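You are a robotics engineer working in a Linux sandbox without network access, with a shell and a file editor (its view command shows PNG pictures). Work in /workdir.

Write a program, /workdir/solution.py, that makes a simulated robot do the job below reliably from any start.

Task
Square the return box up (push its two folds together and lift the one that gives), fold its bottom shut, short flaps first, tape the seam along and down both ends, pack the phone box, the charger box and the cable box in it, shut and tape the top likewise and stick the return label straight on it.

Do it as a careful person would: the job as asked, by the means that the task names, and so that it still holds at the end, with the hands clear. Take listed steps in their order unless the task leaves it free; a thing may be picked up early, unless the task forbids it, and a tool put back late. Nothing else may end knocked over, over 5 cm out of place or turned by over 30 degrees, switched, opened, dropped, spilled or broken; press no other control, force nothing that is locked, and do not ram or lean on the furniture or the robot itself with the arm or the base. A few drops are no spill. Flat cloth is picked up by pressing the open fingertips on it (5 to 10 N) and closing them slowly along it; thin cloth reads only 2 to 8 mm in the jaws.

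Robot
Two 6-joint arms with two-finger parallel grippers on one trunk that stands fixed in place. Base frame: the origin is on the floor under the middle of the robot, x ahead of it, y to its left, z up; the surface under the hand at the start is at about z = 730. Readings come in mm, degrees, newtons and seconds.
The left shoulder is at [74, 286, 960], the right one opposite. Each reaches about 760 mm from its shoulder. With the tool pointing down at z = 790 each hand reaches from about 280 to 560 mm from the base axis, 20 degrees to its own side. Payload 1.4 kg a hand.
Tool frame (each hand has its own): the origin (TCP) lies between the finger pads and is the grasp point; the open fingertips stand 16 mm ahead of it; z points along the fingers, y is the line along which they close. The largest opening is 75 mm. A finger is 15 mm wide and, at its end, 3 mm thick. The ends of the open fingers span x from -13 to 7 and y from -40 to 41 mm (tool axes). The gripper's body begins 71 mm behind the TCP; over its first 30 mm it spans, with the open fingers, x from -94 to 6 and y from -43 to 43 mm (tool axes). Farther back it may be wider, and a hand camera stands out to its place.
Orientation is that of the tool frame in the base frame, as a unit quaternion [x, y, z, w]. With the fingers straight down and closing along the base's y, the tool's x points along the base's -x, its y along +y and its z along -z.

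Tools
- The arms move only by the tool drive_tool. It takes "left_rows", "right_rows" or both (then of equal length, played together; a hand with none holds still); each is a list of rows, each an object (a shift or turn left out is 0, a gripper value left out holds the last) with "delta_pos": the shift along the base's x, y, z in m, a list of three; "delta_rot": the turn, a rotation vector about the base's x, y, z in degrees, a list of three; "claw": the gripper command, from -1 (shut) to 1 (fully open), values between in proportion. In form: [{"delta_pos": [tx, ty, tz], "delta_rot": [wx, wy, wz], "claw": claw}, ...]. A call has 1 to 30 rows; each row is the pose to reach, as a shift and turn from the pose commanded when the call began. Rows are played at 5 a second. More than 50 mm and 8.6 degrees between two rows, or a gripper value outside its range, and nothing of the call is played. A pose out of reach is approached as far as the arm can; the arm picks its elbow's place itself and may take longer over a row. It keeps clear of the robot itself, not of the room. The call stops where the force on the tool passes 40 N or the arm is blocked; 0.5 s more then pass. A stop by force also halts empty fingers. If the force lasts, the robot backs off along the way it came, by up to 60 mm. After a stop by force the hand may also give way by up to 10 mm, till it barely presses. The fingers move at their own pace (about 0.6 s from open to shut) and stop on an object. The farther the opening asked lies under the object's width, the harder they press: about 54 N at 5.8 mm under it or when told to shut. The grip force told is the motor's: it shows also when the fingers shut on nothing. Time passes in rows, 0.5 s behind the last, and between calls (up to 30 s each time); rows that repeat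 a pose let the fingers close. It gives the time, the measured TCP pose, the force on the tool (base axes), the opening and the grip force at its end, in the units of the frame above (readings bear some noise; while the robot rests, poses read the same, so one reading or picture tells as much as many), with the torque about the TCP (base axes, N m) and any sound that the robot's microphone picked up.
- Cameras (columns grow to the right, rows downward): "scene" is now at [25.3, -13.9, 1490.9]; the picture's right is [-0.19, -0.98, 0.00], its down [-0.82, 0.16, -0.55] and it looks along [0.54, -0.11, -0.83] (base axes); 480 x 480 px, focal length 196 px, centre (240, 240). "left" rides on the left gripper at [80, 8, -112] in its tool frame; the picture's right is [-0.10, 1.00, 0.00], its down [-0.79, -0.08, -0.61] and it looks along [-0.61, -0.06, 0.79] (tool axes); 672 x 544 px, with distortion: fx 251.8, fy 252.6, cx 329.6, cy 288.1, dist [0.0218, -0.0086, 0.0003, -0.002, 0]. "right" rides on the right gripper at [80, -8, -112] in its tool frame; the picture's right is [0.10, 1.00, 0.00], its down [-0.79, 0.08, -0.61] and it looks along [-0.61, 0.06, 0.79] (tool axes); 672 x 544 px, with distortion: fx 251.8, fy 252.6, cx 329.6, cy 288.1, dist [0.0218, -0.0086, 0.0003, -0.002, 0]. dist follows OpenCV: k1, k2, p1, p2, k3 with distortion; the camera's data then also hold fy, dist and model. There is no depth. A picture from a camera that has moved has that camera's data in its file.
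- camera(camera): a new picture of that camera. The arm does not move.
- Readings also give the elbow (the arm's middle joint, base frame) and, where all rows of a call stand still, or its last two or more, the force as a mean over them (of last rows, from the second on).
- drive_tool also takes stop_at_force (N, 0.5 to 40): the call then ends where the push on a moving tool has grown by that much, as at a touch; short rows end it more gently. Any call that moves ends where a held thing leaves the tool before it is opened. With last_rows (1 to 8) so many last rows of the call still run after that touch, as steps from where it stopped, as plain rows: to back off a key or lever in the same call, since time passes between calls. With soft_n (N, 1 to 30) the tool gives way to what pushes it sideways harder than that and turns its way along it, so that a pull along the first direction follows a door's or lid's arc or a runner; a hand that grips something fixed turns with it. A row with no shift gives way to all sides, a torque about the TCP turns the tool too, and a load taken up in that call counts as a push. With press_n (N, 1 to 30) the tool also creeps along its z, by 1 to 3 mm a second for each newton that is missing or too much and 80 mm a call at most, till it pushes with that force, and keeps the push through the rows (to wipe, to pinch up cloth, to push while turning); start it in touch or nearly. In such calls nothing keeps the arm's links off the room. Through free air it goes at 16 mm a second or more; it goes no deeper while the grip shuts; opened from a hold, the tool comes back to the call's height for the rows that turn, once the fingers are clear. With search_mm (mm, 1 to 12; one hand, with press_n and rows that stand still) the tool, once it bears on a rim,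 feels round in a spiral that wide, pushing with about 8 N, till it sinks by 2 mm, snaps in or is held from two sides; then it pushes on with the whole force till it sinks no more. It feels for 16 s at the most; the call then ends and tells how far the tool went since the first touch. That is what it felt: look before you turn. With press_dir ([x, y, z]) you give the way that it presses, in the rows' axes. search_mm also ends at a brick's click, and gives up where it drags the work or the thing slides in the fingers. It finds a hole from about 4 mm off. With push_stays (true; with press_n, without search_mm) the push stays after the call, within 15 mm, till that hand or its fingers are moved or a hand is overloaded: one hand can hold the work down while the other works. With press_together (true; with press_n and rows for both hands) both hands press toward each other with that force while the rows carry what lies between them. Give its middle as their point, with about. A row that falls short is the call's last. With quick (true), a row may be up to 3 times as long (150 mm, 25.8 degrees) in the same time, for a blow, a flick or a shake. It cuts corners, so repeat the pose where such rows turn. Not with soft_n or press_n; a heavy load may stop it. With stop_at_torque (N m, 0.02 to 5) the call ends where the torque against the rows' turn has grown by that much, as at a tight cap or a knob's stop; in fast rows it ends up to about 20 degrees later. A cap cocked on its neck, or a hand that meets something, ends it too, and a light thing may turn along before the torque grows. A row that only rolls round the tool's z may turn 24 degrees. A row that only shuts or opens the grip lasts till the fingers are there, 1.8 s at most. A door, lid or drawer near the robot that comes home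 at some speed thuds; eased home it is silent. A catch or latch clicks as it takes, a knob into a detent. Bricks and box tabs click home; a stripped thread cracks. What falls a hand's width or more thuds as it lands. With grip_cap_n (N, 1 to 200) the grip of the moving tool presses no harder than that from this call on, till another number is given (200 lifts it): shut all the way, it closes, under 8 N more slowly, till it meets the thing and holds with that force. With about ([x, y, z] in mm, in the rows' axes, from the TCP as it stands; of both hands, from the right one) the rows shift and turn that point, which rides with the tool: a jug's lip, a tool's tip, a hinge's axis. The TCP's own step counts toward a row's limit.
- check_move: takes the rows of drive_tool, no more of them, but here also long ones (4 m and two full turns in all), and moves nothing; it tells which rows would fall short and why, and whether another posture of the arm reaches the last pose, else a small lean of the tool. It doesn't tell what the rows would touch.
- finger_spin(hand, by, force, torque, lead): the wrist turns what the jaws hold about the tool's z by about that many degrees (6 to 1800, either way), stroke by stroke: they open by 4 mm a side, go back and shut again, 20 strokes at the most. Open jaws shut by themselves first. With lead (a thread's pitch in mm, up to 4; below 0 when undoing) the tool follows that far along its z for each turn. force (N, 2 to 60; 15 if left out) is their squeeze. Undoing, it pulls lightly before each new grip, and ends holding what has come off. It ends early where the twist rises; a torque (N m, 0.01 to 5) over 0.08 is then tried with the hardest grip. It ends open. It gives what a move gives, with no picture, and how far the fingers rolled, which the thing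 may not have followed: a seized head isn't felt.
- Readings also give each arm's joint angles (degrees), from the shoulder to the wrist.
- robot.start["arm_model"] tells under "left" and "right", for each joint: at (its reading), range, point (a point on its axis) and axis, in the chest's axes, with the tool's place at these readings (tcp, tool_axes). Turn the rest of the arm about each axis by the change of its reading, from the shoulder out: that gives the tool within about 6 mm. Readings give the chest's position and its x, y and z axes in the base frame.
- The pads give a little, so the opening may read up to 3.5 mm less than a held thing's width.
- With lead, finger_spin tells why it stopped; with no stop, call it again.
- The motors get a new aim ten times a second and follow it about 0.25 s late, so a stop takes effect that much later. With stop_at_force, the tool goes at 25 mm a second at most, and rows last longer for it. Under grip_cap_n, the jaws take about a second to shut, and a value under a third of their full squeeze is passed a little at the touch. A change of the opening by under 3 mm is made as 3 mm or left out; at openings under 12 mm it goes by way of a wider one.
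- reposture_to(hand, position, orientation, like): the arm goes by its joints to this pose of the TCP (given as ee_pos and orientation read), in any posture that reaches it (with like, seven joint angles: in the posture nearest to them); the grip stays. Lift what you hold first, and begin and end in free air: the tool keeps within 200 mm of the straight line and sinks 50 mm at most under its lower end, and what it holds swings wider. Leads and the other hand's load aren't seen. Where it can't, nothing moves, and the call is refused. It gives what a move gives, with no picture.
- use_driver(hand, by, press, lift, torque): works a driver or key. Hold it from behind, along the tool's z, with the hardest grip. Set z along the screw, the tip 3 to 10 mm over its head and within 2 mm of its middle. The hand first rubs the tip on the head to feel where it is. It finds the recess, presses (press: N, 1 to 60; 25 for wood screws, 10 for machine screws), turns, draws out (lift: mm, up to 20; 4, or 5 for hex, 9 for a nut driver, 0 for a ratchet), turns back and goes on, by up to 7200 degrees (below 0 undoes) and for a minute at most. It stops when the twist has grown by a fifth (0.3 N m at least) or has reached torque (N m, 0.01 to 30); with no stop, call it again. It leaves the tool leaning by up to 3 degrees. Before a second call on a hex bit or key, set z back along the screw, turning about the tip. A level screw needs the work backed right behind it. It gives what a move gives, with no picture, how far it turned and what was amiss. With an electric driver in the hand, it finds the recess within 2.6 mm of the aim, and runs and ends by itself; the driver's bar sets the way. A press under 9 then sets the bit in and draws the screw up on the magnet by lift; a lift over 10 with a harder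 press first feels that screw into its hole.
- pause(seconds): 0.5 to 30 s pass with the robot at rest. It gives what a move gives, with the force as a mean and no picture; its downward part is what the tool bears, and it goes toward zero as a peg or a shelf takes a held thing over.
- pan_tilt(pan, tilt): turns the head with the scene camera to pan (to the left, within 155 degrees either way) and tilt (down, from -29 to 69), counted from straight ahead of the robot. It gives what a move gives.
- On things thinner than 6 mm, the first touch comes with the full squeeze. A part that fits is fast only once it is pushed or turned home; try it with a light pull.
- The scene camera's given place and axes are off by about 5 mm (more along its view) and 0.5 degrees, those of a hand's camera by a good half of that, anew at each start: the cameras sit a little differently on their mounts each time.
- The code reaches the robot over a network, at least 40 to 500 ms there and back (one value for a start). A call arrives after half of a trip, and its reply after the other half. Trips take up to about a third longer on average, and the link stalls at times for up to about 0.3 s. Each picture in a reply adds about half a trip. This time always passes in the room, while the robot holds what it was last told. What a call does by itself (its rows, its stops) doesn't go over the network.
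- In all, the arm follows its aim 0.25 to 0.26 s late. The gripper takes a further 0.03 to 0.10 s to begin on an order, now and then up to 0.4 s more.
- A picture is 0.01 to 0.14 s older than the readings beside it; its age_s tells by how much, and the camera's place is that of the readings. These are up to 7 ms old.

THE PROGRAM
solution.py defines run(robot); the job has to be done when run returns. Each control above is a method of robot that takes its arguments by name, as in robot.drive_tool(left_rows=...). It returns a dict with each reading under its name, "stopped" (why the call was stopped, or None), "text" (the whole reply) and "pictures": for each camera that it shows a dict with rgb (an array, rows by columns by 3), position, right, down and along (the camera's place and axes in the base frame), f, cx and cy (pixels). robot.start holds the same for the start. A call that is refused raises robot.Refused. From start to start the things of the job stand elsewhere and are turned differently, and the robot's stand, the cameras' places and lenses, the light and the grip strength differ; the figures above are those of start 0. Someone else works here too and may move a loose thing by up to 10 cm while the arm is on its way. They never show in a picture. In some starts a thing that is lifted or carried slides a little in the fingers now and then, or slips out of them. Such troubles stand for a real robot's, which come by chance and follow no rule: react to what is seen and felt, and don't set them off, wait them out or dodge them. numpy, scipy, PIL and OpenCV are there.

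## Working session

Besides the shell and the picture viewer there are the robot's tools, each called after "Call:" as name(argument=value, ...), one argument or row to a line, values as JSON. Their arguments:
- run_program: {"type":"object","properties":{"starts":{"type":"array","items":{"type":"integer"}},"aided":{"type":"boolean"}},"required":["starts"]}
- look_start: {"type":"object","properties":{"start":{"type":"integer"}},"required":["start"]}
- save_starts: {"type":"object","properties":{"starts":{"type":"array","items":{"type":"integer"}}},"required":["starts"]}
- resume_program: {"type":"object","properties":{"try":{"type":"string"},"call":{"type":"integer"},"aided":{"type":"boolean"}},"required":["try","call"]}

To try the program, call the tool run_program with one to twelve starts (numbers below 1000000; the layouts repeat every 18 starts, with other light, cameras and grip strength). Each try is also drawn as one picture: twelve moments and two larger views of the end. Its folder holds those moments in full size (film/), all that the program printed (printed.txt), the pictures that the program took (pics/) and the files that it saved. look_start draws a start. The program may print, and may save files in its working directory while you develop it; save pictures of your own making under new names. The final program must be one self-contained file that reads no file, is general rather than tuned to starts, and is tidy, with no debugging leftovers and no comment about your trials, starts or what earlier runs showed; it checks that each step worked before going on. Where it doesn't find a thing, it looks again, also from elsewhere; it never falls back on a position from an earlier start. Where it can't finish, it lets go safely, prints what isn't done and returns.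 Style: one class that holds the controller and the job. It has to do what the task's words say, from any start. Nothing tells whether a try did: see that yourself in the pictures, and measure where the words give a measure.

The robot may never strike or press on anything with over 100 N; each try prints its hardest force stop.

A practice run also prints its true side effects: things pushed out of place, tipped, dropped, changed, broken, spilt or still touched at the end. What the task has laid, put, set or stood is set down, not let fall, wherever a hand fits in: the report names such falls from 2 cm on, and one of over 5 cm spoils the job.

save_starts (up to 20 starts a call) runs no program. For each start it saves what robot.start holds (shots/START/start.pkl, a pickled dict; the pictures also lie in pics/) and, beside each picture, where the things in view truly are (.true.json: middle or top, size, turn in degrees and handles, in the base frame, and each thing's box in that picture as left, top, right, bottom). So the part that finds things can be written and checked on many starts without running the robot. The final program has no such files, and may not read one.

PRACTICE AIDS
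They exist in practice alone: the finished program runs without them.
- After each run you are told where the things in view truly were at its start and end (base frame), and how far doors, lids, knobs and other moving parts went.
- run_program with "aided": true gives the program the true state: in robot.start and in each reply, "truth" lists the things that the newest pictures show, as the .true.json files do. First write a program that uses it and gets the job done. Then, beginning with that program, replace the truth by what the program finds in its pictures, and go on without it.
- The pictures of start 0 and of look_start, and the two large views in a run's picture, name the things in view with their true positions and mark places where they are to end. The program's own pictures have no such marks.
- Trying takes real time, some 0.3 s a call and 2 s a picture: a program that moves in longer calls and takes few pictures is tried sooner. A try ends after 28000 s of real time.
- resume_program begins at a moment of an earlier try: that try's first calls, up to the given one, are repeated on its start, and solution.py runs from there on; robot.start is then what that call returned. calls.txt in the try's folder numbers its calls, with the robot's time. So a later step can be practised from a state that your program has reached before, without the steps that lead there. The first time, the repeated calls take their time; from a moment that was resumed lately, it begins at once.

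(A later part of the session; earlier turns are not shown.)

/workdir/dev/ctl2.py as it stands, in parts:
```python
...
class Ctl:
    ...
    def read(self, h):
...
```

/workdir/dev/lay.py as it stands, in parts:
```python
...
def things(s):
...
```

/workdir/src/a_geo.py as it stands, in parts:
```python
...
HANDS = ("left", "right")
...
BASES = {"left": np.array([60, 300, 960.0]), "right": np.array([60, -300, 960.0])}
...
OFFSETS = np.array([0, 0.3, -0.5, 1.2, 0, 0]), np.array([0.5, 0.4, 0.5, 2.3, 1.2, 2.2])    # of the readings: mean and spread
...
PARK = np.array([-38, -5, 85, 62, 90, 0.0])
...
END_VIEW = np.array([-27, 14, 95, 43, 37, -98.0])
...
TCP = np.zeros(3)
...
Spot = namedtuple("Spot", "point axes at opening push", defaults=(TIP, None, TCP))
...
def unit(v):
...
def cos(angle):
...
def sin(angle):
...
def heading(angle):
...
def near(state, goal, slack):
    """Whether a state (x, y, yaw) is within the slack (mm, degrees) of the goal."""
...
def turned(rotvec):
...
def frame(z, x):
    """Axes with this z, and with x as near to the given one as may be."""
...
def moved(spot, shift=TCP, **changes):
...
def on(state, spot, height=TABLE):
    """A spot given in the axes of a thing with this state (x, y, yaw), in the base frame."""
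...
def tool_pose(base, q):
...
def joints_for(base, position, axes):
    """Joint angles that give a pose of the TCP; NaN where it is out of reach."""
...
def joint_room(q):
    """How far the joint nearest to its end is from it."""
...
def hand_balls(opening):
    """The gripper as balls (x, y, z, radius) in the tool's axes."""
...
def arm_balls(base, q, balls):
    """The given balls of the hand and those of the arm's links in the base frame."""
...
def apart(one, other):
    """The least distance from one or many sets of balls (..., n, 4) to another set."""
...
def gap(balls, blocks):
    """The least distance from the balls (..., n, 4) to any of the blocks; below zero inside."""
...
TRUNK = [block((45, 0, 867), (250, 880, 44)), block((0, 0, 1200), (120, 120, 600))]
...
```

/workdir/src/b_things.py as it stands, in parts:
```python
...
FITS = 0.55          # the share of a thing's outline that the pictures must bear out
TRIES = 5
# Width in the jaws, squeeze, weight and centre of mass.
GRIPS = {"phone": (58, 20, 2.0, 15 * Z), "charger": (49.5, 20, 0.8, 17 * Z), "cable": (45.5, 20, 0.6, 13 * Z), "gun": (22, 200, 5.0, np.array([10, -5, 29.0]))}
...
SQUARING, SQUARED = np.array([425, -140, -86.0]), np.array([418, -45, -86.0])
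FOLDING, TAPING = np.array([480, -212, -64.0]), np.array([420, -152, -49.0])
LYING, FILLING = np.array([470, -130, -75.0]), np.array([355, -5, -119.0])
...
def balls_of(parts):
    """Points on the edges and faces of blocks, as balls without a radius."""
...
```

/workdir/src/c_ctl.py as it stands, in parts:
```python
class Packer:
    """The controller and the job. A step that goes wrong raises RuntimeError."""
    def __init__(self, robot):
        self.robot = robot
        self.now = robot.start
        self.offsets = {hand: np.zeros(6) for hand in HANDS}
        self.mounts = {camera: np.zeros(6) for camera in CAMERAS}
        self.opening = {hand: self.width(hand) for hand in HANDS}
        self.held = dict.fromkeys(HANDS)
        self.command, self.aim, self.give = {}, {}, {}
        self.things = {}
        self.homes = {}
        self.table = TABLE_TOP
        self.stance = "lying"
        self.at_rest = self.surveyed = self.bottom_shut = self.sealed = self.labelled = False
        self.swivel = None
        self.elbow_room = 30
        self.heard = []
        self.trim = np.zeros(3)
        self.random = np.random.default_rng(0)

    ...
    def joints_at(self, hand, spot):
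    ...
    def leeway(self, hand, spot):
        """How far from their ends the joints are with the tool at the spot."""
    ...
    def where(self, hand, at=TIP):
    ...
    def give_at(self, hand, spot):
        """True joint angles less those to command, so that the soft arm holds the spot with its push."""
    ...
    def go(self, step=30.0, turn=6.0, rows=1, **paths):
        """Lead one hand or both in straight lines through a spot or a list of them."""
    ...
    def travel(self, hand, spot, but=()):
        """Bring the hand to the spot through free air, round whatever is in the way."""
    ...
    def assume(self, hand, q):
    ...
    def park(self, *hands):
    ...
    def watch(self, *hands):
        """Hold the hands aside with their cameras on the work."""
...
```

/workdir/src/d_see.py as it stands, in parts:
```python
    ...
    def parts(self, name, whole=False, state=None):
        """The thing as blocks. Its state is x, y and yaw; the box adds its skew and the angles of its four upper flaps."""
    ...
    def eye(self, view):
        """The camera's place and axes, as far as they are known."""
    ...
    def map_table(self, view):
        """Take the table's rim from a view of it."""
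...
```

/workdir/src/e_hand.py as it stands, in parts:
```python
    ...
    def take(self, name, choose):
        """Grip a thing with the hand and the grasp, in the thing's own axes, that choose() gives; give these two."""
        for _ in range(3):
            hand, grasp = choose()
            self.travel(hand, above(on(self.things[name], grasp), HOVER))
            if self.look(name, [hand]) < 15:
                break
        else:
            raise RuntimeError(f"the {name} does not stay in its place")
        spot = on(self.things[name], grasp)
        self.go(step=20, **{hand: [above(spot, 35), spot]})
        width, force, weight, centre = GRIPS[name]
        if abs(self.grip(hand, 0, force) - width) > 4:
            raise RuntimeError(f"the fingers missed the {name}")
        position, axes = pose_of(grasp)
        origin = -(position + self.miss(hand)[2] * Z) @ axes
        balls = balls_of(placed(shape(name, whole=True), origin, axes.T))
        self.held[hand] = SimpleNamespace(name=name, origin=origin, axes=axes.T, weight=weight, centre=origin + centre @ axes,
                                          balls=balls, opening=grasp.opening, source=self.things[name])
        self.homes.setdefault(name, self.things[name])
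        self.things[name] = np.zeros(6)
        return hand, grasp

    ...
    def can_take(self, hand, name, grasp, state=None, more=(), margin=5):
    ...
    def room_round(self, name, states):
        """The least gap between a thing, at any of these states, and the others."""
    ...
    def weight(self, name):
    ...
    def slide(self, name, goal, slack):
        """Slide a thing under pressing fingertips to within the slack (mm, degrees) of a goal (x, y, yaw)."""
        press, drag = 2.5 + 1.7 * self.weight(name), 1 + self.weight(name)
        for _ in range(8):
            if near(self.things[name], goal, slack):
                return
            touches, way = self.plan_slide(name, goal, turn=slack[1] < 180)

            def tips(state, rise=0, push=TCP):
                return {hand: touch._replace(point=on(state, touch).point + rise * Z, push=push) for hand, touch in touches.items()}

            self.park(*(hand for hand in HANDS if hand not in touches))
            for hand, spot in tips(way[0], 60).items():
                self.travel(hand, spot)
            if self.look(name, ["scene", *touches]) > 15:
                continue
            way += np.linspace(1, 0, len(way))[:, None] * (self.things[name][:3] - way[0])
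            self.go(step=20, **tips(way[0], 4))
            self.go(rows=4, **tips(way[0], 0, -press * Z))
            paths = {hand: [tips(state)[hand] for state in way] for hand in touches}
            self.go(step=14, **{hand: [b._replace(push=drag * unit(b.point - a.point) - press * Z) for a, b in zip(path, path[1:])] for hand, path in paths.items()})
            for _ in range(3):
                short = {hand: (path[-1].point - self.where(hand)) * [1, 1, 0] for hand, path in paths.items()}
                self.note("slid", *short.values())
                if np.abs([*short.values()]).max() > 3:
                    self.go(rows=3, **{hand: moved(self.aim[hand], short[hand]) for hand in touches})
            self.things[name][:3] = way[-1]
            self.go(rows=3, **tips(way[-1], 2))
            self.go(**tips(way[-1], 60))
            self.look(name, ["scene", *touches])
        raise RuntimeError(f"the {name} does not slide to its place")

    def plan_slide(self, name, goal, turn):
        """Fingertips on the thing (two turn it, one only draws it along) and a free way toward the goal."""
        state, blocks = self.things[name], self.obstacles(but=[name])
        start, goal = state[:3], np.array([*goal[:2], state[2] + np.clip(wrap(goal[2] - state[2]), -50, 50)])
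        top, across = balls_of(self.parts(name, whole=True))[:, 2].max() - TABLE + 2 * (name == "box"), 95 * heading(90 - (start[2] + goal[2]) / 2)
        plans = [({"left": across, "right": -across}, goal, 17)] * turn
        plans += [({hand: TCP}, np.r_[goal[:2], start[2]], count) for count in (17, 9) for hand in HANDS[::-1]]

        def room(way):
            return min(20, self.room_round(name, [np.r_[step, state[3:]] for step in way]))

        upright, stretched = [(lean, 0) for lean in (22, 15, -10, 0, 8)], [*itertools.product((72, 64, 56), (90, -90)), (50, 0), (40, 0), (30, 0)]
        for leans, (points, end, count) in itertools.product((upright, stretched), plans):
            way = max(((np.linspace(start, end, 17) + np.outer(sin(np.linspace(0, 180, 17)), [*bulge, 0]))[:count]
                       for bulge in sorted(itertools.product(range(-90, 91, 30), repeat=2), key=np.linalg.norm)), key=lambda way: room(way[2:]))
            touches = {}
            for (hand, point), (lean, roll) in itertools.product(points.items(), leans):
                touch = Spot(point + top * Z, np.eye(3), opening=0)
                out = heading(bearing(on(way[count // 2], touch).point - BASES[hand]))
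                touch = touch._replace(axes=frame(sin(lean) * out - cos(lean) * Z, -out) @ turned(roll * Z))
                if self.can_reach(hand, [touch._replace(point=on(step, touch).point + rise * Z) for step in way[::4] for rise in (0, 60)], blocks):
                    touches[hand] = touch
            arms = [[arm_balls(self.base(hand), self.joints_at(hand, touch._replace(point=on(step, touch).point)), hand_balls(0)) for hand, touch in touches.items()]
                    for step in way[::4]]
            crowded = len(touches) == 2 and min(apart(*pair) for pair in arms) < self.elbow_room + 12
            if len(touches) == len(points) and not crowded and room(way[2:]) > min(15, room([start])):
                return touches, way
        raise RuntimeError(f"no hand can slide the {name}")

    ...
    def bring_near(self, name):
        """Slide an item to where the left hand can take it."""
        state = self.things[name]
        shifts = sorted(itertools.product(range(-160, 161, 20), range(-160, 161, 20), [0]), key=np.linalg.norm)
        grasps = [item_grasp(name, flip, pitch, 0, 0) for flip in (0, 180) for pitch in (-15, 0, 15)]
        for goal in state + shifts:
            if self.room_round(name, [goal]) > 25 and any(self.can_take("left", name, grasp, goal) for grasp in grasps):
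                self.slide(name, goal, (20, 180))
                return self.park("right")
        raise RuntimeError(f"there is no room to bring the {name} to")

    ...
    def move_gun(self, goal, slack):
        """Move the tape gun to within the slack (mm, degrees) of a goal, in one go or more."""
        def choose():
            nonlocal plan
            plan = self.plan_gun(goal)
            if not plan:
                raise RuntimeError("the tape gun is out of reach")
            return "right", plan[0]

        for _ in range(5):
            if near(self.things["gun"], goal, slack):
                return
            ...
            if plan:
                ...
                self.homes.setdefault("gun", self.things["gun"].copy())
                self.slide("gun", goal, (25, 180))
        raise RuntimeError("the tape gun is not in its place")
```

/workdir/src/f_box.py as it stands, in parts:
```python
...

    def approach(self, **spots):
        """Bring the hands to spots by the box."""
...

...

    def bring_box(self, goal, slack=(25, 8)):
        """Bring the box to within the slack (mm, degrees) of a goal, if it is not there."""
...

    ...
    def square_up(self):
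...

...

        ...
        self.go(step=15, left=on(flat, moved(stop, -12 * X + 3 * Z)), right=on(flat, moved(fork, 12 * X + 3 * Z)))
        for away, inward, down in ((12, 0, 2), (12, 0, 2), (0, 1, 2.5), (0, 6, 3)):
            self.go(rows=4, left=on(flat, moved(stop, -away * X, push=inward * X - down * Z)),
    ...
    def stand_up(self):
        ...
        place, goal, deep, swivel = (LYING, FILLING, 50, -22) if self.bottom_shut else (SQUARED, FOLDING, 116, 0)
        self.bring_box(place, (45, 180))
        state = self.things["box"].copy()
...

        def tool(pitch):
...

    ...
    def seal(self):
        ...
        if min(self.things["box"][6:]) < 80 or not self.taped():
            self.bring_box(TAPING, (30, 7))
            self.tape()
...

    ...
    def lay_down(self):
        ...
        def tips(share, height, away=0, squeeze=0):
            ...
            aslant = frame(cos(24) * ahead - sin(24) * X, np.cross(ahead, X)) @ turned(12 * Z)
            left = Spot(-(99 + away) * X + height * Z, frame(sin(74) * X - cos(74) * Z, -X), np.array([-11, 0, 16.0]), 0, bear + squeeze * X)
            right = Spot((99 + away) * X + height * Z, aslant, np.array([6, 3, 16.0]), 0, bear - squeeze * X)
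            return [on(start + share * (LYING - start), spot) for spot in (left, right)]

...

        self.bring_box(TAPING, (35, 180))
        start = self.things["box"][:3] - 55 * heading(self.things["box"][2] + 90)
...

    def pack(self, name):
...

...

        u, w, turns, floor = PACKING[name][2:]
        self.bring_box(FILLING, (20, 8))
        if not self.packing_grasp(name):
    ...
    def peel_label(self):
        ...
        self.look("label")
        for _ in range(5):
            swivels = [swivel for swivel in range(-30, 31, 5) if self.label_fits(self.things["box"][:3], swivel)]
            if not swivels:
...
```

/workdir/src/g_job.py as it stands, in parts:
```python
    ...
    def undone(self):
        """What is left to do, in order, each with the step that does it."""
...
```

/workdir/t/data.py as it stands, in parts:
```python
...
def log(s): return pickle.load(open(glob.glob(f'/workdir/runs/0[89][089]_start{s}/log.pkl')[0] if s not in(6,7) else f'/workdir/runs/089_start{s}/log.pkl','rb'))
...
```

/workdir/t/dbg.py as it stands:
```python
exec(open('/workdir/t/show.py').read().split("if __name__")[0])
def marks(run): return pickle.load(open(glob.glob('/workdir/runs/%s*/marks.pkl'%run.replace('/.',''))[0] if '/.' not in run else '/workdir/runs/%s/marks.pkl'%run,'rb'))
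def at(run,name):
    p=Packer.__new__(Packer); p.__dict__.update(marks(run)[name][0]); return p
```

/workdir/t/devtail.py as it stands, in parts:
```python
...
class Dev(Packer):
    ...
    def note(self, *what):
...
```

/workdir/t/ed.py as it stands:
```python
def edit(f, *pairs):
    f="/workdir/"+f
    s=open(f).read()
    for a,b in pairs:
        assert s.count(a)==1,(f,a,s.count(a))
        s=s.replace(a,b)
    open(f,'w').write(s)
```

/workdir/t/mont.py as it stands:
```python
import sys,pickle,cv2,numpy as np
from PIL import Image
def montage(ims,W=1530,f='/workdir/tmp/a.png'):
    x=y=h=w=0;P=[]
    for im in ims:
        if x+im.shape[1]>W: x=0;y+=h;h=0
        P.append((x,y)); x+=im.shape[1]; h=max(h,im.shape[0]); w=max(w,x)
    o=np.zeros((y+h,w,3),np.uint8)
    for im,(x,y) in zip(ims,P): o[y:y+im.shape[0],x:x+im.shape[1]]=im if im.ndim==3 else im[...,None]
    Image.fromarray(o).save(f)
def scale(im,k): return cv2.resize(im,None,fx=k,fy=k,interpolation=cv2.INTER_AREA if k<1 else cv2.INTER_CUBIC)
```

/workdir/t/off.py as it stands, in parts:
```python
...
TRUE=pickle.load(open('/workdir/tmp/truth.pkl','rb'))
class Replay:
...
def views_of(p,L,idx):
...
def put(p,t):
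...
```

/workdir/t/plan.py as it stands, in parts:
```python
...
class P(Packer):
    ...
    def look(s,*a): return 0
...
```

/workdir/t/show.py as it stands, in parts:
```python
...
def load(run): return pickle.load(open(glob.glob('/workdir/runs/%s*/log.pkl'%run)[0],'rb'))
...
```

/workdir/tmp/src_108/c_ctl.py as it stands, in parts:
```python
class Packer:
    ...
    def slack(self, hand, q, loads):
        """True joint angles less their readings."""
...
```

```bash
cd /workdir && cat > t/q1.py <<'E'
exec(open('/workdir/t/dbg.py').read())
for s in (0,2,3,8,9,10):
  p=at('112_start%d/.'%s,'lay_down0')
  for k,off in ((0,0),(0.35,0),(0.35,-15)):
    start = p.things["box"][:3] - 55 * heading(p.things["box"][2] + 90)+off*X
    out=[]
    for share,h,away,sq in ((0,125,42,0),(0,107,28,0),(0,102,15,0),(0,102,8,0),(0,102,2,0),(0,102,0,5),(.06,112,0,5),(.25,142,0,5)):
        t=74-k*away
        left = on(start+share*(LYING-start),Spot(-(99 + away) * X + h * Z, frame(sin(t) * X - cos(t) * Z, -X), np.array([-11, 0, 16.0]), 0,sq*X))
        q=p.joints_at('left',left); qc=q-p.give_at('left',left)
        out.append((int(gap(arm_balls(BASES['left'],qc,hand_balls(0)),TRUNK).round()),int(p.leeway('left',left))))
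    print(s,k,off,p.things['box'][:3].round(),out)
E
python3 t/q1.py
```

```text
0 0 0 [ 427. -151.  -48.] [(11, 18), (-1, 15), (-2, 16), (0, 17), (2, 18), (8, 19), (20, 20), (57, 27)]
0 0.35 0 [ 427. -151.  -48.] [(-9, 34), (23, 33), (16, 28), (10, 24), (4, 20), (8, 19), (20, 20), (57, 27)]
0 0.35 -15 [ 427. -151.  -48.] [(-14, 33), (11, 32), (7, 28), (2, 23), (-1, 19), (4, 18), (17, 19), (53, 26)]
2 0 0 [ 424. -152.  -49.] [(9, 16), (-2, 13), (-2, 13), (-1, 14), (0, 15), (8, 16), (19, 17), (55, 25)]
2 0.35 0 [ 424. -152.  -49.] [(-16, 33), (15, 31), (13, 26), (9, 21), (3, 17), (8, 16), (19, 17), (55, 25)]
2 0.35 -15 [ 424. -152.  -49.] [(-17, 31), (3, 30), (7, 25), (1, 20), (-3, 16), (5, 15), (16, 17), (52, 24)]
3 0 0 [ 418. -153.  -48.] [(-3, 14), (-1, 11), (-5, 12), (-4, 13), (-2, 14), (7, 14), (19, 16), (52, 22)]
3 0.35 0 [ 418. -153.  -48.] [(-20, 33), (5, 32), (11, 24), (5, 20), (0, 16), (7, 14), (19, 16), (52, 22)]
3 0.35 -15 [ 418. -153.  -48.] [(-23, 32), (-8, 30), (2, 24), (2, 19), (-4, 15), (4, 14), (17, 15), (50, 21)]
8 0 0 [ 429. -153.  -49.] [(5, 13), (3, 10), (0, 10), (2, 11), (3, 12), (10, 13), (20, 14), (54, 21)]
8 0.35 0 [ 429. -153.  -49.] [(-20, 32), (10, 31), (16, 23), (11, 18), (5, 14), (10, 13), (20, 14), (54, 21)]
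8 0.35 -15 [ 429. -153.  -49.] [(-22, 31), (-2, 30), (8, 22), (6, 17), (0, 13), (9, 12), (19, 13), (52, 20)]
9 0 0 [ 424. -152.  -48.] [(4, 15), (-1, 12), (-3, 13), (-1, 14), (1, 15), (8, 15), (20, 16), (54, 23)]
9 0.35 0 [ 424. -152.  -48.] [(-19, 33), (11, 32), (12, 25), (7, 20), (3, 16), (8, 15), (20, 16), (54, 23)]
9 0.35 -15 [ 424. -152.  -48.] [(-20, 32), (-1, 31), (8, 25), (2, 20), (-3, 16), (5, 14), (17, 16), (51, 22)]
10 0 0 [ 437. -153.  -46.] [(12, 23), (2, 21), (3, 22), (5, 23), (7, 24), (13, 24), (25, 25), (63, 31)]
10 0.35 0 [ 437. -153.  -46.] [(5, 39), (32, 37), (21, 33), (16, 29), (10, 25), (13, 24), (25, 25), (63, 31)]
10 0.35 -15 [ 437. -153.  -46.] [(-8, 37), (23, 36), (12, 33), (8, 28), (3, 24), (8, 23), (20, 24), (58, 30)]
```

```bash
cd /workdir && cat > t/q1.py <<'E'
exec(open('/workdir/t/dbg.py').read())
for s in (0,3,9):
  p=at('112_start%d/.'%s,'lay_down0')
  for k,off in ((0,0),(8,0),(14,0),(14,-20),(20,-20)):
    start = p.things["box"][:3] - 55 * heading(p.things["box"][2] + 90)+off*X
    out=[]
    for share,h,away,sq in ((0,125,42,0),(0,107,28,0),(0,102,15,0),(0,102,2,0),(0,102,0,5),(.25,142,0,5),(.5,169,0,5),(1,179,0,5),(1,128,0,5),(1,198,45,0)):
        left = on(start+share*(LYING-start),Spot(-(99 + away) * X + h * Z, turned(-k*(1-share)*Z)@frame(sin(74) * X - cos(74) * Z, -X), np.array([-11, 0, 16.0]), 0,sq*X))
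        q=p.joints_at('left',left); qc=q-p.give_at('left',left)
        out.append((int(gap(arm_balls(BASES['left'],qc,hand_balls(0)),TRUNK).round()),int(p.leeway('left',left))))
    print(s,k,off,p.things['box'][:3].round(),out)
E
python3 t/q1.py
```

```text
0 0 0 [ 427. -151.  -48.] [(11, 18), (-1, 15), (-2, 16), (2, 18), (8, 19), (57, 27), (75, 36), (73, 41), (69, 41), (76, 36)]
0 8 0 [ 427. -151.  -48.] [(18, 17), (5, 14), (4, 15), (7, 17), (13, 17), (63, 27), (75, 37), (73, 41), (69, 41), (76, 36)]
0 14 0 [ 427. -151.  -48.] [(23, 17), (9, 14), (8, 15), (13, 17), (19, 17), (69, 28), (74, 38), (73, 41), (69, 41), (76, 36)]
0 14 -20 [ 427. -151.  -48.] [(15, 15), (3, 12), (3, 13), (5, 15), (10, 15), (62, 27), (75, 37), (73, 41), (69, 41), (76, 36)]
0 20 -20 [ 427. -151.  -48.] [(21, 16), (9, 13), (7, 14), (11, 16), (17, 16), (68, 28), (75, 38), (73, 41), (69, 41), (76, 36)]
3 0 0 [ 418. -153.  -48.] [(-3, 14), (-1, 11), (-5, 12), (-2, 14), (7, 14), (52, 22), (75, 31), (74, 44), (70, 35), (76, 39)]
3 8 0 [ 418. -153.  -48.] [(8, 12), (3, 9), (1, 10), (3, 12), (9, 12), (57, 22), (75, 32), (74, 44), (70, 35), (76, 39)]
3 14 0 [ 418. -153.  -48.] [(15, 12), (7, 9), (5, 10), (7, 12), (11, 12), (61, 23), (75, 33), (74, 44), (70, 35), (76, 39)]
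3 14 -20 [ 418. -153.  -48.] [(-5, 11), (1, 7), (0, 8), (2, 10), (8, 11), (55, 22), (76, 32), (74, 44), (70, 35), (76, 39)]
3 20 -20 [ 418. -153.  -48.] [(3, 11), (6, 8), (4, 8), (6, 11), (10, 11), (60, 23), (75, 33), (74, 44), (70, 35), (76, 39)]
9 0 0 [ 424. -152.  -48.] [(4, 15), (-1, 12), (-3, 13), (1, 15), (8, 15), (54, 23), (75, 32), (74, 44), (70, 36), (76, 39)]
9 8 0 [ 424. -152.  -48.] [(14, 13), (5, 10), (2, 11), (6, 13), (10, 13), (58, 23), (75, 33), (74, 44), (70, 36), (76, 39)]
9 14 0 [ 424. -152.  -48.] [(22, 13), (9, 10), (6, 11), (8, 13), (14, 13), (63, 24), (75, 34), (74, 44), (70, 36), (76, 39)]
9 14 -20 [ 424. -152.  -48.] [(1, 11), (3, 8), (1, 9), (3, 11), (9, 11), (57, 23), (75, 33), (74, 44), (70, 36), (76, 39)]
9 20 -20 [ 424. -152.  -48.] [(10, 12), (7, 9), (6, 9), (7, 12), (12, 12), (62, 24), (75, 34), (74, 44), (70, 36), (76, 39)]
```

```bash
cd /workdir && cp -r src tmp/src_112 && cat > t/e1.py <<'E'
from ed import edit
edit('src/e_hand.py',
('''            if self.look(name, [hand]) < 15:
                break''','''            if self.look(name, [hand]) < 15 and self.can_take(hand, name, grasp, margin=1):
                break'''),
('''        """Slide a thing under pressing fingertips to within the slack (mm, degrees) of a goal (x, y, yaw)."""
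        press, drag = 2.5 + 1.7 * self.weight(name), 1 + self.weight(name)
        for _ in range(8):
            if near(self.things[name], goal, slack):
                return
            touches, way = self.plan_slide(name, goal, turn=slack[1] < 180)

            def tips(state, rise=0, push=TCP):
                return {hand: touch._replace(point=on(state, touch).point + rise * Z, push=push) for hand, touch in touches.items()}

            self.park(*(hand for hand in HANDS if hand not in touches))
            for hand, spot in tips(way[0], 60).items():
                self.travel(hand, spot)
            if self.look(name, ["scene", *touches]) > 15:
                continue
            way += np.linspace(1, 0, len(way))[:, None] * (self.things[name][:3] - way[0])
            self.go(step=20, **tips(way[0], 4))
            self.go(rows=4, **tips(way[0], 0, -press * Z))
            paths = {hand: [tips(state)[hand] for state in way] for hand in touches}
            self.go(step=14, **{hand: [b._replace(push=drag * unit(b.point - a.point) - press * Z) for a, b in zip(path, path[1:])] for hand, path in paths.items()})
            for _ in range(3):
                short = {hand: (path[-1].point - self.where(hand)) * [1, 1, 0] for hand, path in paths.items()}
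                self.note("slid", *short.values())
                if np.abs([*short.values()]).max() > 3:
                    self.go(rows=3, **{hand: moved(self.aim[hand], short[hand]) for hand in touches})
            self.things[name][:3] = way[-1]
            self.go(rows=3, **tips(way[-1], 2))
            self.go(**tips(way[-1], 60))
            self.look(name, ["scene", *touches])
        raise RuntimeError(f"the {name} does not slide to its place")
''','''        """Slide a thing to within the slack (mm, degrees) of a goal (x, y, yaw)."""
        for _ in range(8):
            if near(self.things[name], goal, slack):
                return
            self.stroke(name, goal, turn=slack[1] < 180)
        raise RuntimeError(f"the {name} does not slide to its place")

    def stroke(self, name, goal, turn=False):
        """Slide a thing toward a goal under pressing fingertips. Where it has stayed behind before, they press harder."""
        def tips(state, rise=0, push=TCP):
            return {hand: touch._replace(point=on(state, touch).point + rise * Z, push=push) for hand, touch in touches.items()}

        touches, way = self.plan_slide(name, goal, turn)
        press, drag = 2.5 + 1.7 * self.weight(name) + 2.5 * min(self.lagged[name], 3), 1 + self.weight(name)
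        self.park(*(hand for hand in HANDS if hand not in touches))
        for hand, spot in tips(way[0], 60).items():
            self.travel(hand, spot)
        if self.look(name, ["scene", *touches]) > 15:
            return
        way += np.linspace(1, 0, len(way))[:, None] * (self.things[name][:3] - way[0])
        self.go(step=20, **tips(way[0], 4))
        self.go(rows=4, **tips(way[0], 0, -press * Z))
        paths = {hand: [tips(state)[hand] for state in way] for hand in touches}
        self.go(step=14, **{hand: [b._replace(push=drag * unit(b.point - a.point) - press * Z) for a, b in zip(path, path[1:])]
                            for hand, path in paths.items()})
        for _ in range(3):
            short = {hand: (path[-1].point - self.where(hand)) * [1, 1, 0] for hand, path in paths.items()}
            self.note("slid", *short.values())
            if np.abs([*short.values()]).max() > 3:
                self.go(rows=3, **{hand: moved(self.aim[hand], short[hand]) for hand in touches})
        self.things[name][:3] = way[-1]
        self.go(rows=3, **tips(way[-1], 2))
        self.go(**tips(way[-1], 60))
        self.look(name, ["scene", *touches])
        self.lagged[name] = (self.lagged[name] + 1) * (np.linalg.norm(self.things[name][:2] - way[-1, :2]) > 0.3 * np.linalg.norm(way[0, :2] - way[-1, :2]) + 8)
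'''),
('''for count in (17, 9) for hand in HANDS[::-1]]''','''for count in (17, 9) for hand in HANDS[::1 if goal[1] > 0 else -1]]'''),
('''                self.slide(name, goal, (20, 180))
                return self.park("right")''','''                self.stroke(name, goal)
                return self.park("right")'''),
('''        for _ in range(8):
            strays''','''        for _ in range(12):
            strays'''),
('''                self.slide("gun", goal, (25, 180))''','''                self.stroke("gun", goal)'''),
('''        for _ in range(5):
            if near(self.things["gun"], goal, slack):''','''        for _ in range(8):
            if near(self.things["gun"], goal, slack):'''),
)
edit('src/c_ctl.py',
('''        self.heard = []
''','''        self.heard = []
        self.lagged = Counter()
'''))
edit('src/b_things.py',('TRIES = 5','TRIES = 7'))
edit('src/f_box.py',
('(0, 1, 2.5), (0, 6, 3)):','(0, 1, 2.5), (0, 2.5, 2.5), (0, 4, 2.7), (0, 6, 3)):'),
('''            left = Spot(-(99 + away) * X + height * Z, frame(sin(74) * X - cos(74) * Z, -X), np.array([-11, 0, 16.0]), 0, bear + squeeze * X)
''','''            level = turned(-14 * (1 - share) * Z) @ frame(sin(74) * X - cos(74) * Z, -X)
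            left = Spot(-(99 + away) * X + height * Z, level, np.array([-11, 0, 16.0]), 0, bear + squeeze * X)
'''),
('self.bring_box(TAPING, (35, 180))','self.bring_box(TAPING + 14 * X, (26, 180))'),
)
E
PYTHONPATH=t python3 t/e1.py; cat t/plan.py; cat t/off.py | head -40
```

```text
exec(open('off.py').read())
TRUE[10]['gun']=np.array([558,-683,-5.])
class P(Packer):
    def travel(s,h,spot,**k):
        s.aim[h]=spot
        if s.held[h]: s.say('(detour)')
    def go(s,step=0,rows=0,**k):
        for h,sp in k.items(): s.aim[h]=sp[-1] if isinstance(sp,list) else sp
    def park(s,*a): pass
    def joints(s,h): return PARK
    def look(s,*a): return 0
    def miss(s,h): return TCP
    def where(s,h): return s.aim[h].point
    def say(s,*a): s.text+=' '.join(map(str,a))+' '
    def grip(s,h,o,force=0): return GRIPS[s.cur][0]
    def take(s,name,choose):
        s.cur=name; h,g=Packer.take(s,name,choose)
        if name=='gun': s.say('g[%d %s]'%(g.point[0],turn_of(g.axes@frame(-Z,X*np.sign(g.axes[0,0])).T).round().astype(int)[:2]))
        return h,g
    def lower(s,h,st,*a):  s.say(s.cur[:2],*np.int32(st),';'); Packer.lower(s,h,st,*a)
    def plan_slide(s,n,g,turn):
        touches,way=Packer.plan_slide(s,n,g,turn); s.say('slide',n,len(way),*['%s%.0f'%(h[0],np.degrees(np.arccos(-t.axes[2,2]))) for h,t in touches.items()],';'); return touches,way
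rng=np.random.default_rng(int(sys.argv[3]) if len(sys.argv)>3 else 0); shove=len(sys.argv)>2 and sys.argv[2]=='shove'
for s in eval(sys.argv[1]):
    L=log(s); p=P(Replay(L)); p.text=''; p.at_rest=True; p.aim={h:Spot(TCP,np.eye(3)) for h in HANDS}; P.joints=Packer.joints; v,=views_of(p,L,[0]); P.joints=lambda s,h:PARK; p.map_table(v); put(p,TRUE[s]); t=time.time()
    p.offsets={h:rng.normal(*OFFSETS) for h in HANDS}; what=''
    while shove:
        n=rng.choice(['phone','charger','cable','gun','box']); st=p.things[n].copy(); st[:3]+=rng.uniform(50,100)*heading(rng.uniform(0,360))+rng.uniform(-12,12)*Z
        if p.room_round(n,[st])>10 and gap(np.array([[*st[:2],TABLE,0]]),[p.table])<1: p.things[n]=st; what='%s->%s'%(n,st[:3].round().astype(int)); break
    try:
        p.clear_table(); p.slide('box',SQUARING,(15,6))
        home=p.things['gun'].copy(); p.move_gun(GUN_STAND,(25,8)); p.things.pop('box'); p.move_gun(home,(20,10))
        if not shove: print(s,p.text,'t%.0f'%(time.time()-t),flush=True)
    except RuntimeError as e: print(s,what,p.text,'ERR',e,flush=True)
import glob,time,pickle,sys
from data import log,truth
from mont import *
exec(''.join(open(f).read() for f in sorted(glob.glob('/workdir/src/[a-z]_*.py')) if 't_kin' not in f))
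Packer.note=lambda *a: None
np.set_printoptions(suppress=True,linewidth=200,precision=2)
TRUE=pickle.load(open('/workdir/tmp/truth.pkl','rb'))
class Replay:
    def __init__(s,L): s.start=L[0]['now']
    def camera(s,camera): return dict(pictures={camera:s.pic})
def views_of(p,L,idx):
    out=[]
    for i in idx:
        p.now=L[i]['now']; p.robot.pic=L[i]['pic']; out.append(p.picture(L[i]['camera']))
    return out
def overlay(p,view,names):
    im=view.rgb.clip(0,255).astype(np.uint8); im[np.isnan(view.tones[...,0])]//=2
    k=3 if view.camera=='scene' else 1
    im=scale(im,k) if k>1 else im
    for n in names:
        m=p.marks(n,view,3 if k>1 else 6)
        for u,o in zip(project(view,p.eye(view),m.points),m.outer): cv2.circle(im,tuple(((u+.5)*k).astype(int).tolist()),1,(0,255,0) if o else (255,255,0),-1)
    return im[300:1050,300:1300] if k>1 else np.ascontiguousarray(im[::-1,::-1])
def put(p,t):
    for n in ('phone','charger','cable','label','gun','leaflet'):
        if n in t: p.things[n]=t[n].astype(float).copy()
    p.things['box']=np.r_[t['box'],2,0,0,0,0.]
```

```bash
cd /workdir && nproc && cat > t/dry.py <<'E'
# dry run of the whole job with a perfect robot: margins by step
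exec(open('off.py').read())
import traceback, multiprocessing, os
TRUE[10]['gun']=np.array([558,-683,-5.])
class P(Packer):
    def play(s,commands,**o):
        where='/'.join(f.name for f in traceback.extract_stack() if f.name in dir(Packer) and f.name not in ('go','play','work','attempt','shift','approach','assume'))
        for rows in list(zip(*commands.values())):
            for h,r in zip(commands,rows): s.command[h]=r[:2]
            q={h:joints_for(BASES[h],*s.command[h]) for h in HANDS}
            b={h:arm_balls(BASES[h],q[h],hand_balls(s.opening[h])) for h in HANDS}
            for h in commands:
                s.rec(where,h[0]+' room',joint_room(q[h]),2)
                if np.isfinite(q[h]).all(): s.rec(where,h[0]+' trunk',gap(b[h],TRUNK),2)
            if np.isfinite([*q.values()]).all(): s.rec(where,'arms',apart(*b.values()),30)
    def rec(s,where,what,v,lim):
        if v<lim and v<s.worst.get((where,what),(99,))[0]: s.worst[where,what]=(round(float(v)),s.things['box'][:3].round().astype(int).tolist())
    def joints(s,h): return s.joints_at(h,s.aim[h])
    def width(s,h): return 0
    def look(s,name,*a):
        if name=='box' and s.stance=='lying' and s.things['box'][3]==85: s.things['box'][3]=s.rng.uniform(80,92)
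        return 0
    def picture(s,c): return None
    def measure(s,*a): return 0
    def taped(s):
        s.watch('left'); s.assume('right',END_VIEW); return True
    def miss(s,h): return TCP
    def where(s,h): return s.aim[h].point
    def grip(s,h,o,force=0):
        s.opening[h]=o
        return GRIPS[s.cur][0] if s.cur else 2
    def take(s,name,choose):
        s.cur=name
        try: return Packer.take(s,name,choose)
        finally: s.cur=None
    def bring_box(s,goal,slack=(25,8)):
        st=s.things['box']; r=s.rng
        if (np.asarray(goal[:2])==s.last).all(): return
        if s.shove and r.random()<.25:
            for _ in range(50):
                new=st.copy(); new[:3]+=r.uniform(50,100)*heading(r.uniform(0,360))+r.uniform(-12,12)*Z
                if s.room_round('box',[new])>10 and gap(balls_of(s.parts('box',True,new)),TRUNK)>10: break
            s.things['box']=st=new; s.text+=' shove %s'%new[:3].round()
            Packer.bring_box(s,goal,slack)
        for _ in range(50):
            new=st.copy(); new[:2]=goal[:2]+slack[0]*r.uniform(.6,1)*heading(r.uniform(0,360))[:2]
            new[2]=goal[2]+r.uniform(-1,1)*(slack[1] if slack[1]<180 else 8)
            if s.room_round('box',[new])>5: break
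        s.things['box']=new
def one(a):
    s,seed,shove=a
    L=log(s); p=Packer(Replay(L)); p.at_rest=True; p.aim={h:Spot(TCP,np.eye(3)) for h in HANDS}; v,=views_of(p,L,[0]); p.map_table(v); put(p,TRUE[s])
    p.__class__=P; p.text=''; p.worst={}; p.cur=None; p.shove=shove; p.last=0; p.rng=r=np.random.default_rng(seed*100+s); p.surveyed=True
    p.offsets={h:r.normal(*OFFSETS) for h in HANDS}
    for h in HANDS:
        p.aim[h]=Spot(*p.tool(h,PARK),TCP); p.give[h]=p.give_at(h,p.aim[h]); p.command[h]=tool_pose(BASES[h],PARK-p.give[h])
    try:
        while p.undone():
            what,step=p.undone()[0]; p.text=what+':'; step()
    except RuntimeError as e:
        print(s,seed,p.text,'ERR',e,p.things['box'][:3].round(),[f.name for f in traceback.extract_tb(e.__traceback__)][1:],flush=True)
    return p.worst
jobs=[(s,seed,len(sys.argv)>3) for s in eval(sys.argv[1]) for seed in eval(sys.argv[2])]
with multiprocessing.Pool(os.cpu_count()) as pool: R=pool.map(one,jobs,1)
for k in sorted({k for w in R for k in w}):
    v=sorted(w[k] for w in R if k in w); print(k,len(v),'of',len(R),v[:3])
E
cd t && export OMP_NUM_THREADS=1 OPENBLAS_NUM_THREADS=1 && time python3 dry.py 'range(18)' '[0,1]'
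```

```text
2
2 0 pack the cable box: ERR the left hand cannot reach its aim [ 366.  -18. -120.] ['pack', 'travel']
13 1 pack the charger box: ERR the left hand cannot reach its aim [ 370.   -5. -114.] ['pack', 'travel']
14 0 fold the bottom shut: ERR the left hand cannot reach its aim [ 470. -226.  -56.] ['crease', 'crease_right', 'pinch', 'go']
('__init__/__init__/crease/crease_right', 'arms') 35 of 36 [(3, [483, -194, -61]), (6, [469, -226, -61]), (11, [501, -211, -69])]
('__init__/__init__/crease/crease_right', 'r room') 2 of 36 [(0, [500, -201, -57]), (1, [493, -229, -58])]
('__init__/__init__/crease/crease_right/press_short', 'arms') 35 of 36 [(2, [483, -194, -61]), (3, [467, -231, -61]), (6, [495, -198, -57])]
('__init__/__init__/crease/fold_long', 'arms') 35 of 36 [(2, [480, -188, -61]), (2, [489, -192, -67]), (2, [502, -213, -69])]
('__init__/__init__/crease/fold_long', 'l trunk') 1 of 36 [(2, [457, -193, -55])]
('__init__/__init__/crease/fold_long/pinch', 'arms') 30 of 36 [(2, [467, -231, -61]), (3, [502, -213, -69]), (4, [480, -188, -61])]
('__init__/__init__/crease/fold_long/travel', 'arms') 2 of 36 [(24, [467, -231, -61]), (27, [467, -224, -71])]
('__init__/__init__/crease/fold_shorts', 'arms') 8 of 36 [(18, [467, -221, -61]), (20, [480, -188, -61]), (25, [495, -198, -57])]
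('__init__/__init__/crease/fold_shorts/press_short', 'arms') 1 of 36 [(27, [496, -214, -71])]
('__init__/__init__/lay_down', 'l trunk') 4 of 36 [(-5, [413, -152, -42]), (-1, [414, -161, -45]), (-1, [414, -148, -42])]
('__init__/__init__/lay_down/travel', 'l trunk') 2 of 36 [(-4, [413, -152, -42]), (-1, [419, -172, -43])]
('__init__/__init__/lay_label', 'l trunk') 2 of 36 [(0, [410, -170, -49]), (1, [411, -227, -46])]
('__init__/__init__/pack', 'l room') 3 of 36 [(0, [367, -18, -126]), (1, [352, -23, -124]), (2, [370, -13, -126])]
('__init__/__init__/pack/travel', 'l room') 3 of 36 [(0, [367, -18, -126]), (1, [352, -23, -124]), (2, [370, -13, -126])]
('__init__/__init__/seal/tape/roll', 'r trunk') 20 of 36 [(-36, [412, -132, -44]), (-34, [394, -158, -46]), (-20, [391, -159, -46])]
('__init__/__init__/square_up/slide/stroke/travel', 'arms') 3 of 36 [(20, [351, -142, -82]), (24, [321, -227, -122]), (29, [351, -142, -82])]
('__init__/__init__/stand_up', 'r room') 1 of 36 [(2, [434, -129, -74])]
('__init__/__init__/stand_up', 'r trunk') 13 of 36 [(-23, [385, -18, -90]), (-11, [388, -67, -85]), (-9, [383, -27, -84])]
('__init__/__init__/stand_up/travel', 'r trunk') 6 of 36 [(-23, [385, -18, -90]), (-5, [391, -29, -87]), (-2, [388, -67, -85])]
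real	9m37.048s
user	17m56.597s
sys	0m4.950s
```

```bash
cd /workdir && cat > t/q1.py <<'E'
exec(open('/workdir/t/dbg.py').read())
R={}
for d in sorted(glob.glob('/workdir/runs/11[02]_start*')):
    M=pickle.load(open(d+'/marks.pkl','rb'))
    for k,v in M.items():
        if 'box' in v[0]['things']: R.setdefault(k,[]).append(v[0]['things']['box'][:4])
for k,g in (('stand_up0',SQUARED),('crease0',FOLDING),('seal0',TAPING),('lay_down0',TAPING),('stand_up1',LYING),('phone0',FILLING),('charger0',FILLING),('cable0',FILLING),('crease1',FILLING),('seal1',TAPING),('peel_label0',TAPING)):
    a=np.array(R[k]); d=a[:,:3]-g
    print(k,len(a),'mean',d.mean(0).round(),'min',d.min(0).round(),'max',d.max(0).round(),'dist',np.sort(np.linalg.norm(d[:,:2],axis=1)).round()[-6:],'skew',a[:,3].min().round(),a[:,3].max().round())
E
python3 t/q1.py; grep -h 'look.* box' runs/112_start*/full.txt | awk '{print $1}' | wc -l
```

```text
stand_up0 21 mean [ 7.  5. -2.] min [ -2. -14.  -6.] max [13. 21.  1.] dist [15. 16. 16. 17. 19. 22.] skew 85.0 88.0
crease0 21 mean [-2. 15.  0.] min [-6. 11. -2.] max [ 4. 18.  1.] dist [17. 17. 17. 18. 18. 18.] skew 78.0 83.0
seal0 21 mean [ 7. -1. -0.] min [ 4. -7. -1.] max [12.  2.  0.] dist [ 9.  9. 10. 10. 10. 12.] skew 90.0 91.0
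lay_down0 21 mean [ 8. -1.  1.] min [-2. -8. -0.] max [17.  2.  3.] dist [10. 10. 11. 11. 15. 17.] skew 90.0 90.0
stand_up1 20 mean [ 3. -2. -1.] min [-22.  -8.  -3.] max [23.  4.  5.] dist [13. 17. 21. 23. 23. 24.] skew 90.0 90.0
phone0 20 mean [ 1. -2.  2.] min [-3. -6.  1.] max [5. 1. 2.] dist [4. 4. 5. 5. 5. 6.] skew 90.0 90.0
charger0 20 mean [ 0. -3.  1.] min [-4. -7.  1.] max [5. 3. 2.] dist [5. 5. 5. 5. 6. 8.] skew 90.0 90.0
cable0 20 mean [ 0. -2.  1.] min [-3. -5.  1.] max [ 4. -0.  2.] dist [4. 4. 4. 4. 5. 5.] skew 90.0 90.0
crease1 20 mean [ 10. -19.   6.] min [  -4. -177.    1.] max [110.  -0.  52.] dist [  4.   5.   6.   7. 178. 209.] skew 87.0 90.0
seal1 21 mean [9. 5. 0.] min [-22.   1.  -2.] max [14. 32.  1.] dist [13. 13. 14. 15. 15. 39.] skew 90.0 90.0
peel_label0 20 mean [10.  5.  1.] min [7. 1. 0.] max [14.  9.  2.] dist [13. 13. 14. 14. 15. 15.] skew 90.0 90.0
462
```

```bash
cd /workdir && cat > t/e1.py <<'E'
from ed import edit
edit('src/b_things.py',('np.array([420, -152, -49.0])','np.array([424, -152, -49.0])'))
edit('src/f_box.py',
('self.bring_box(TAPING + 14 * X, (26, 180))','self.bring_box(TAPING + 14 * X, (22, 180))'),
('self.bring_box(TAPING, (30, 7))','self.bring_box(TAPING + 6 * X, (18, 6))'),
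('self.bring_box(place, (45, 180))','self.bring_box(place + 6 * X, (32, 180))'),
('self.bring_box(FILLING, (20, 8))','self.bring_box(FILLING, (13, 5))'),
('def bring_box(self, goal, slack=(25, 8)):','def bring_box(self, goal, slack=(24, 6)):'),
)
E
PYTHONPATH=t python3 t/e1.py; grep -h 'held thing left' runs/{9,10,11}*_start*/full.txt | grep -o 'row [0-9]* ([a-z]* hand)' | sort | uniq -c; grep -h -A1 'held thing left' runs/1[01]*_start*/printed.txt | grep -o "\['[a-z_]*:.*" | sed 's/:[0-9]*//g' | sort | uniq -c; ./mk s1
```

```text
      1 row 23 (right hand)
      4 row 4 (left hand)
      1 row 6 (left hand)
      3 row 6 (right hand)
      3 ['carry', 'travel', 'go', 'play']
      3 ['pack', 'shift', 'go', 'play']
      1 ['tape', 'lower', 'go', 'play']
      1 ['tape', 'shift', 'go', 'play']
      1 ['tape', 'travel', 'go', 'play']
1950 solution.py
grep: runs/9*_start*/full.txt: No such file or directory
```

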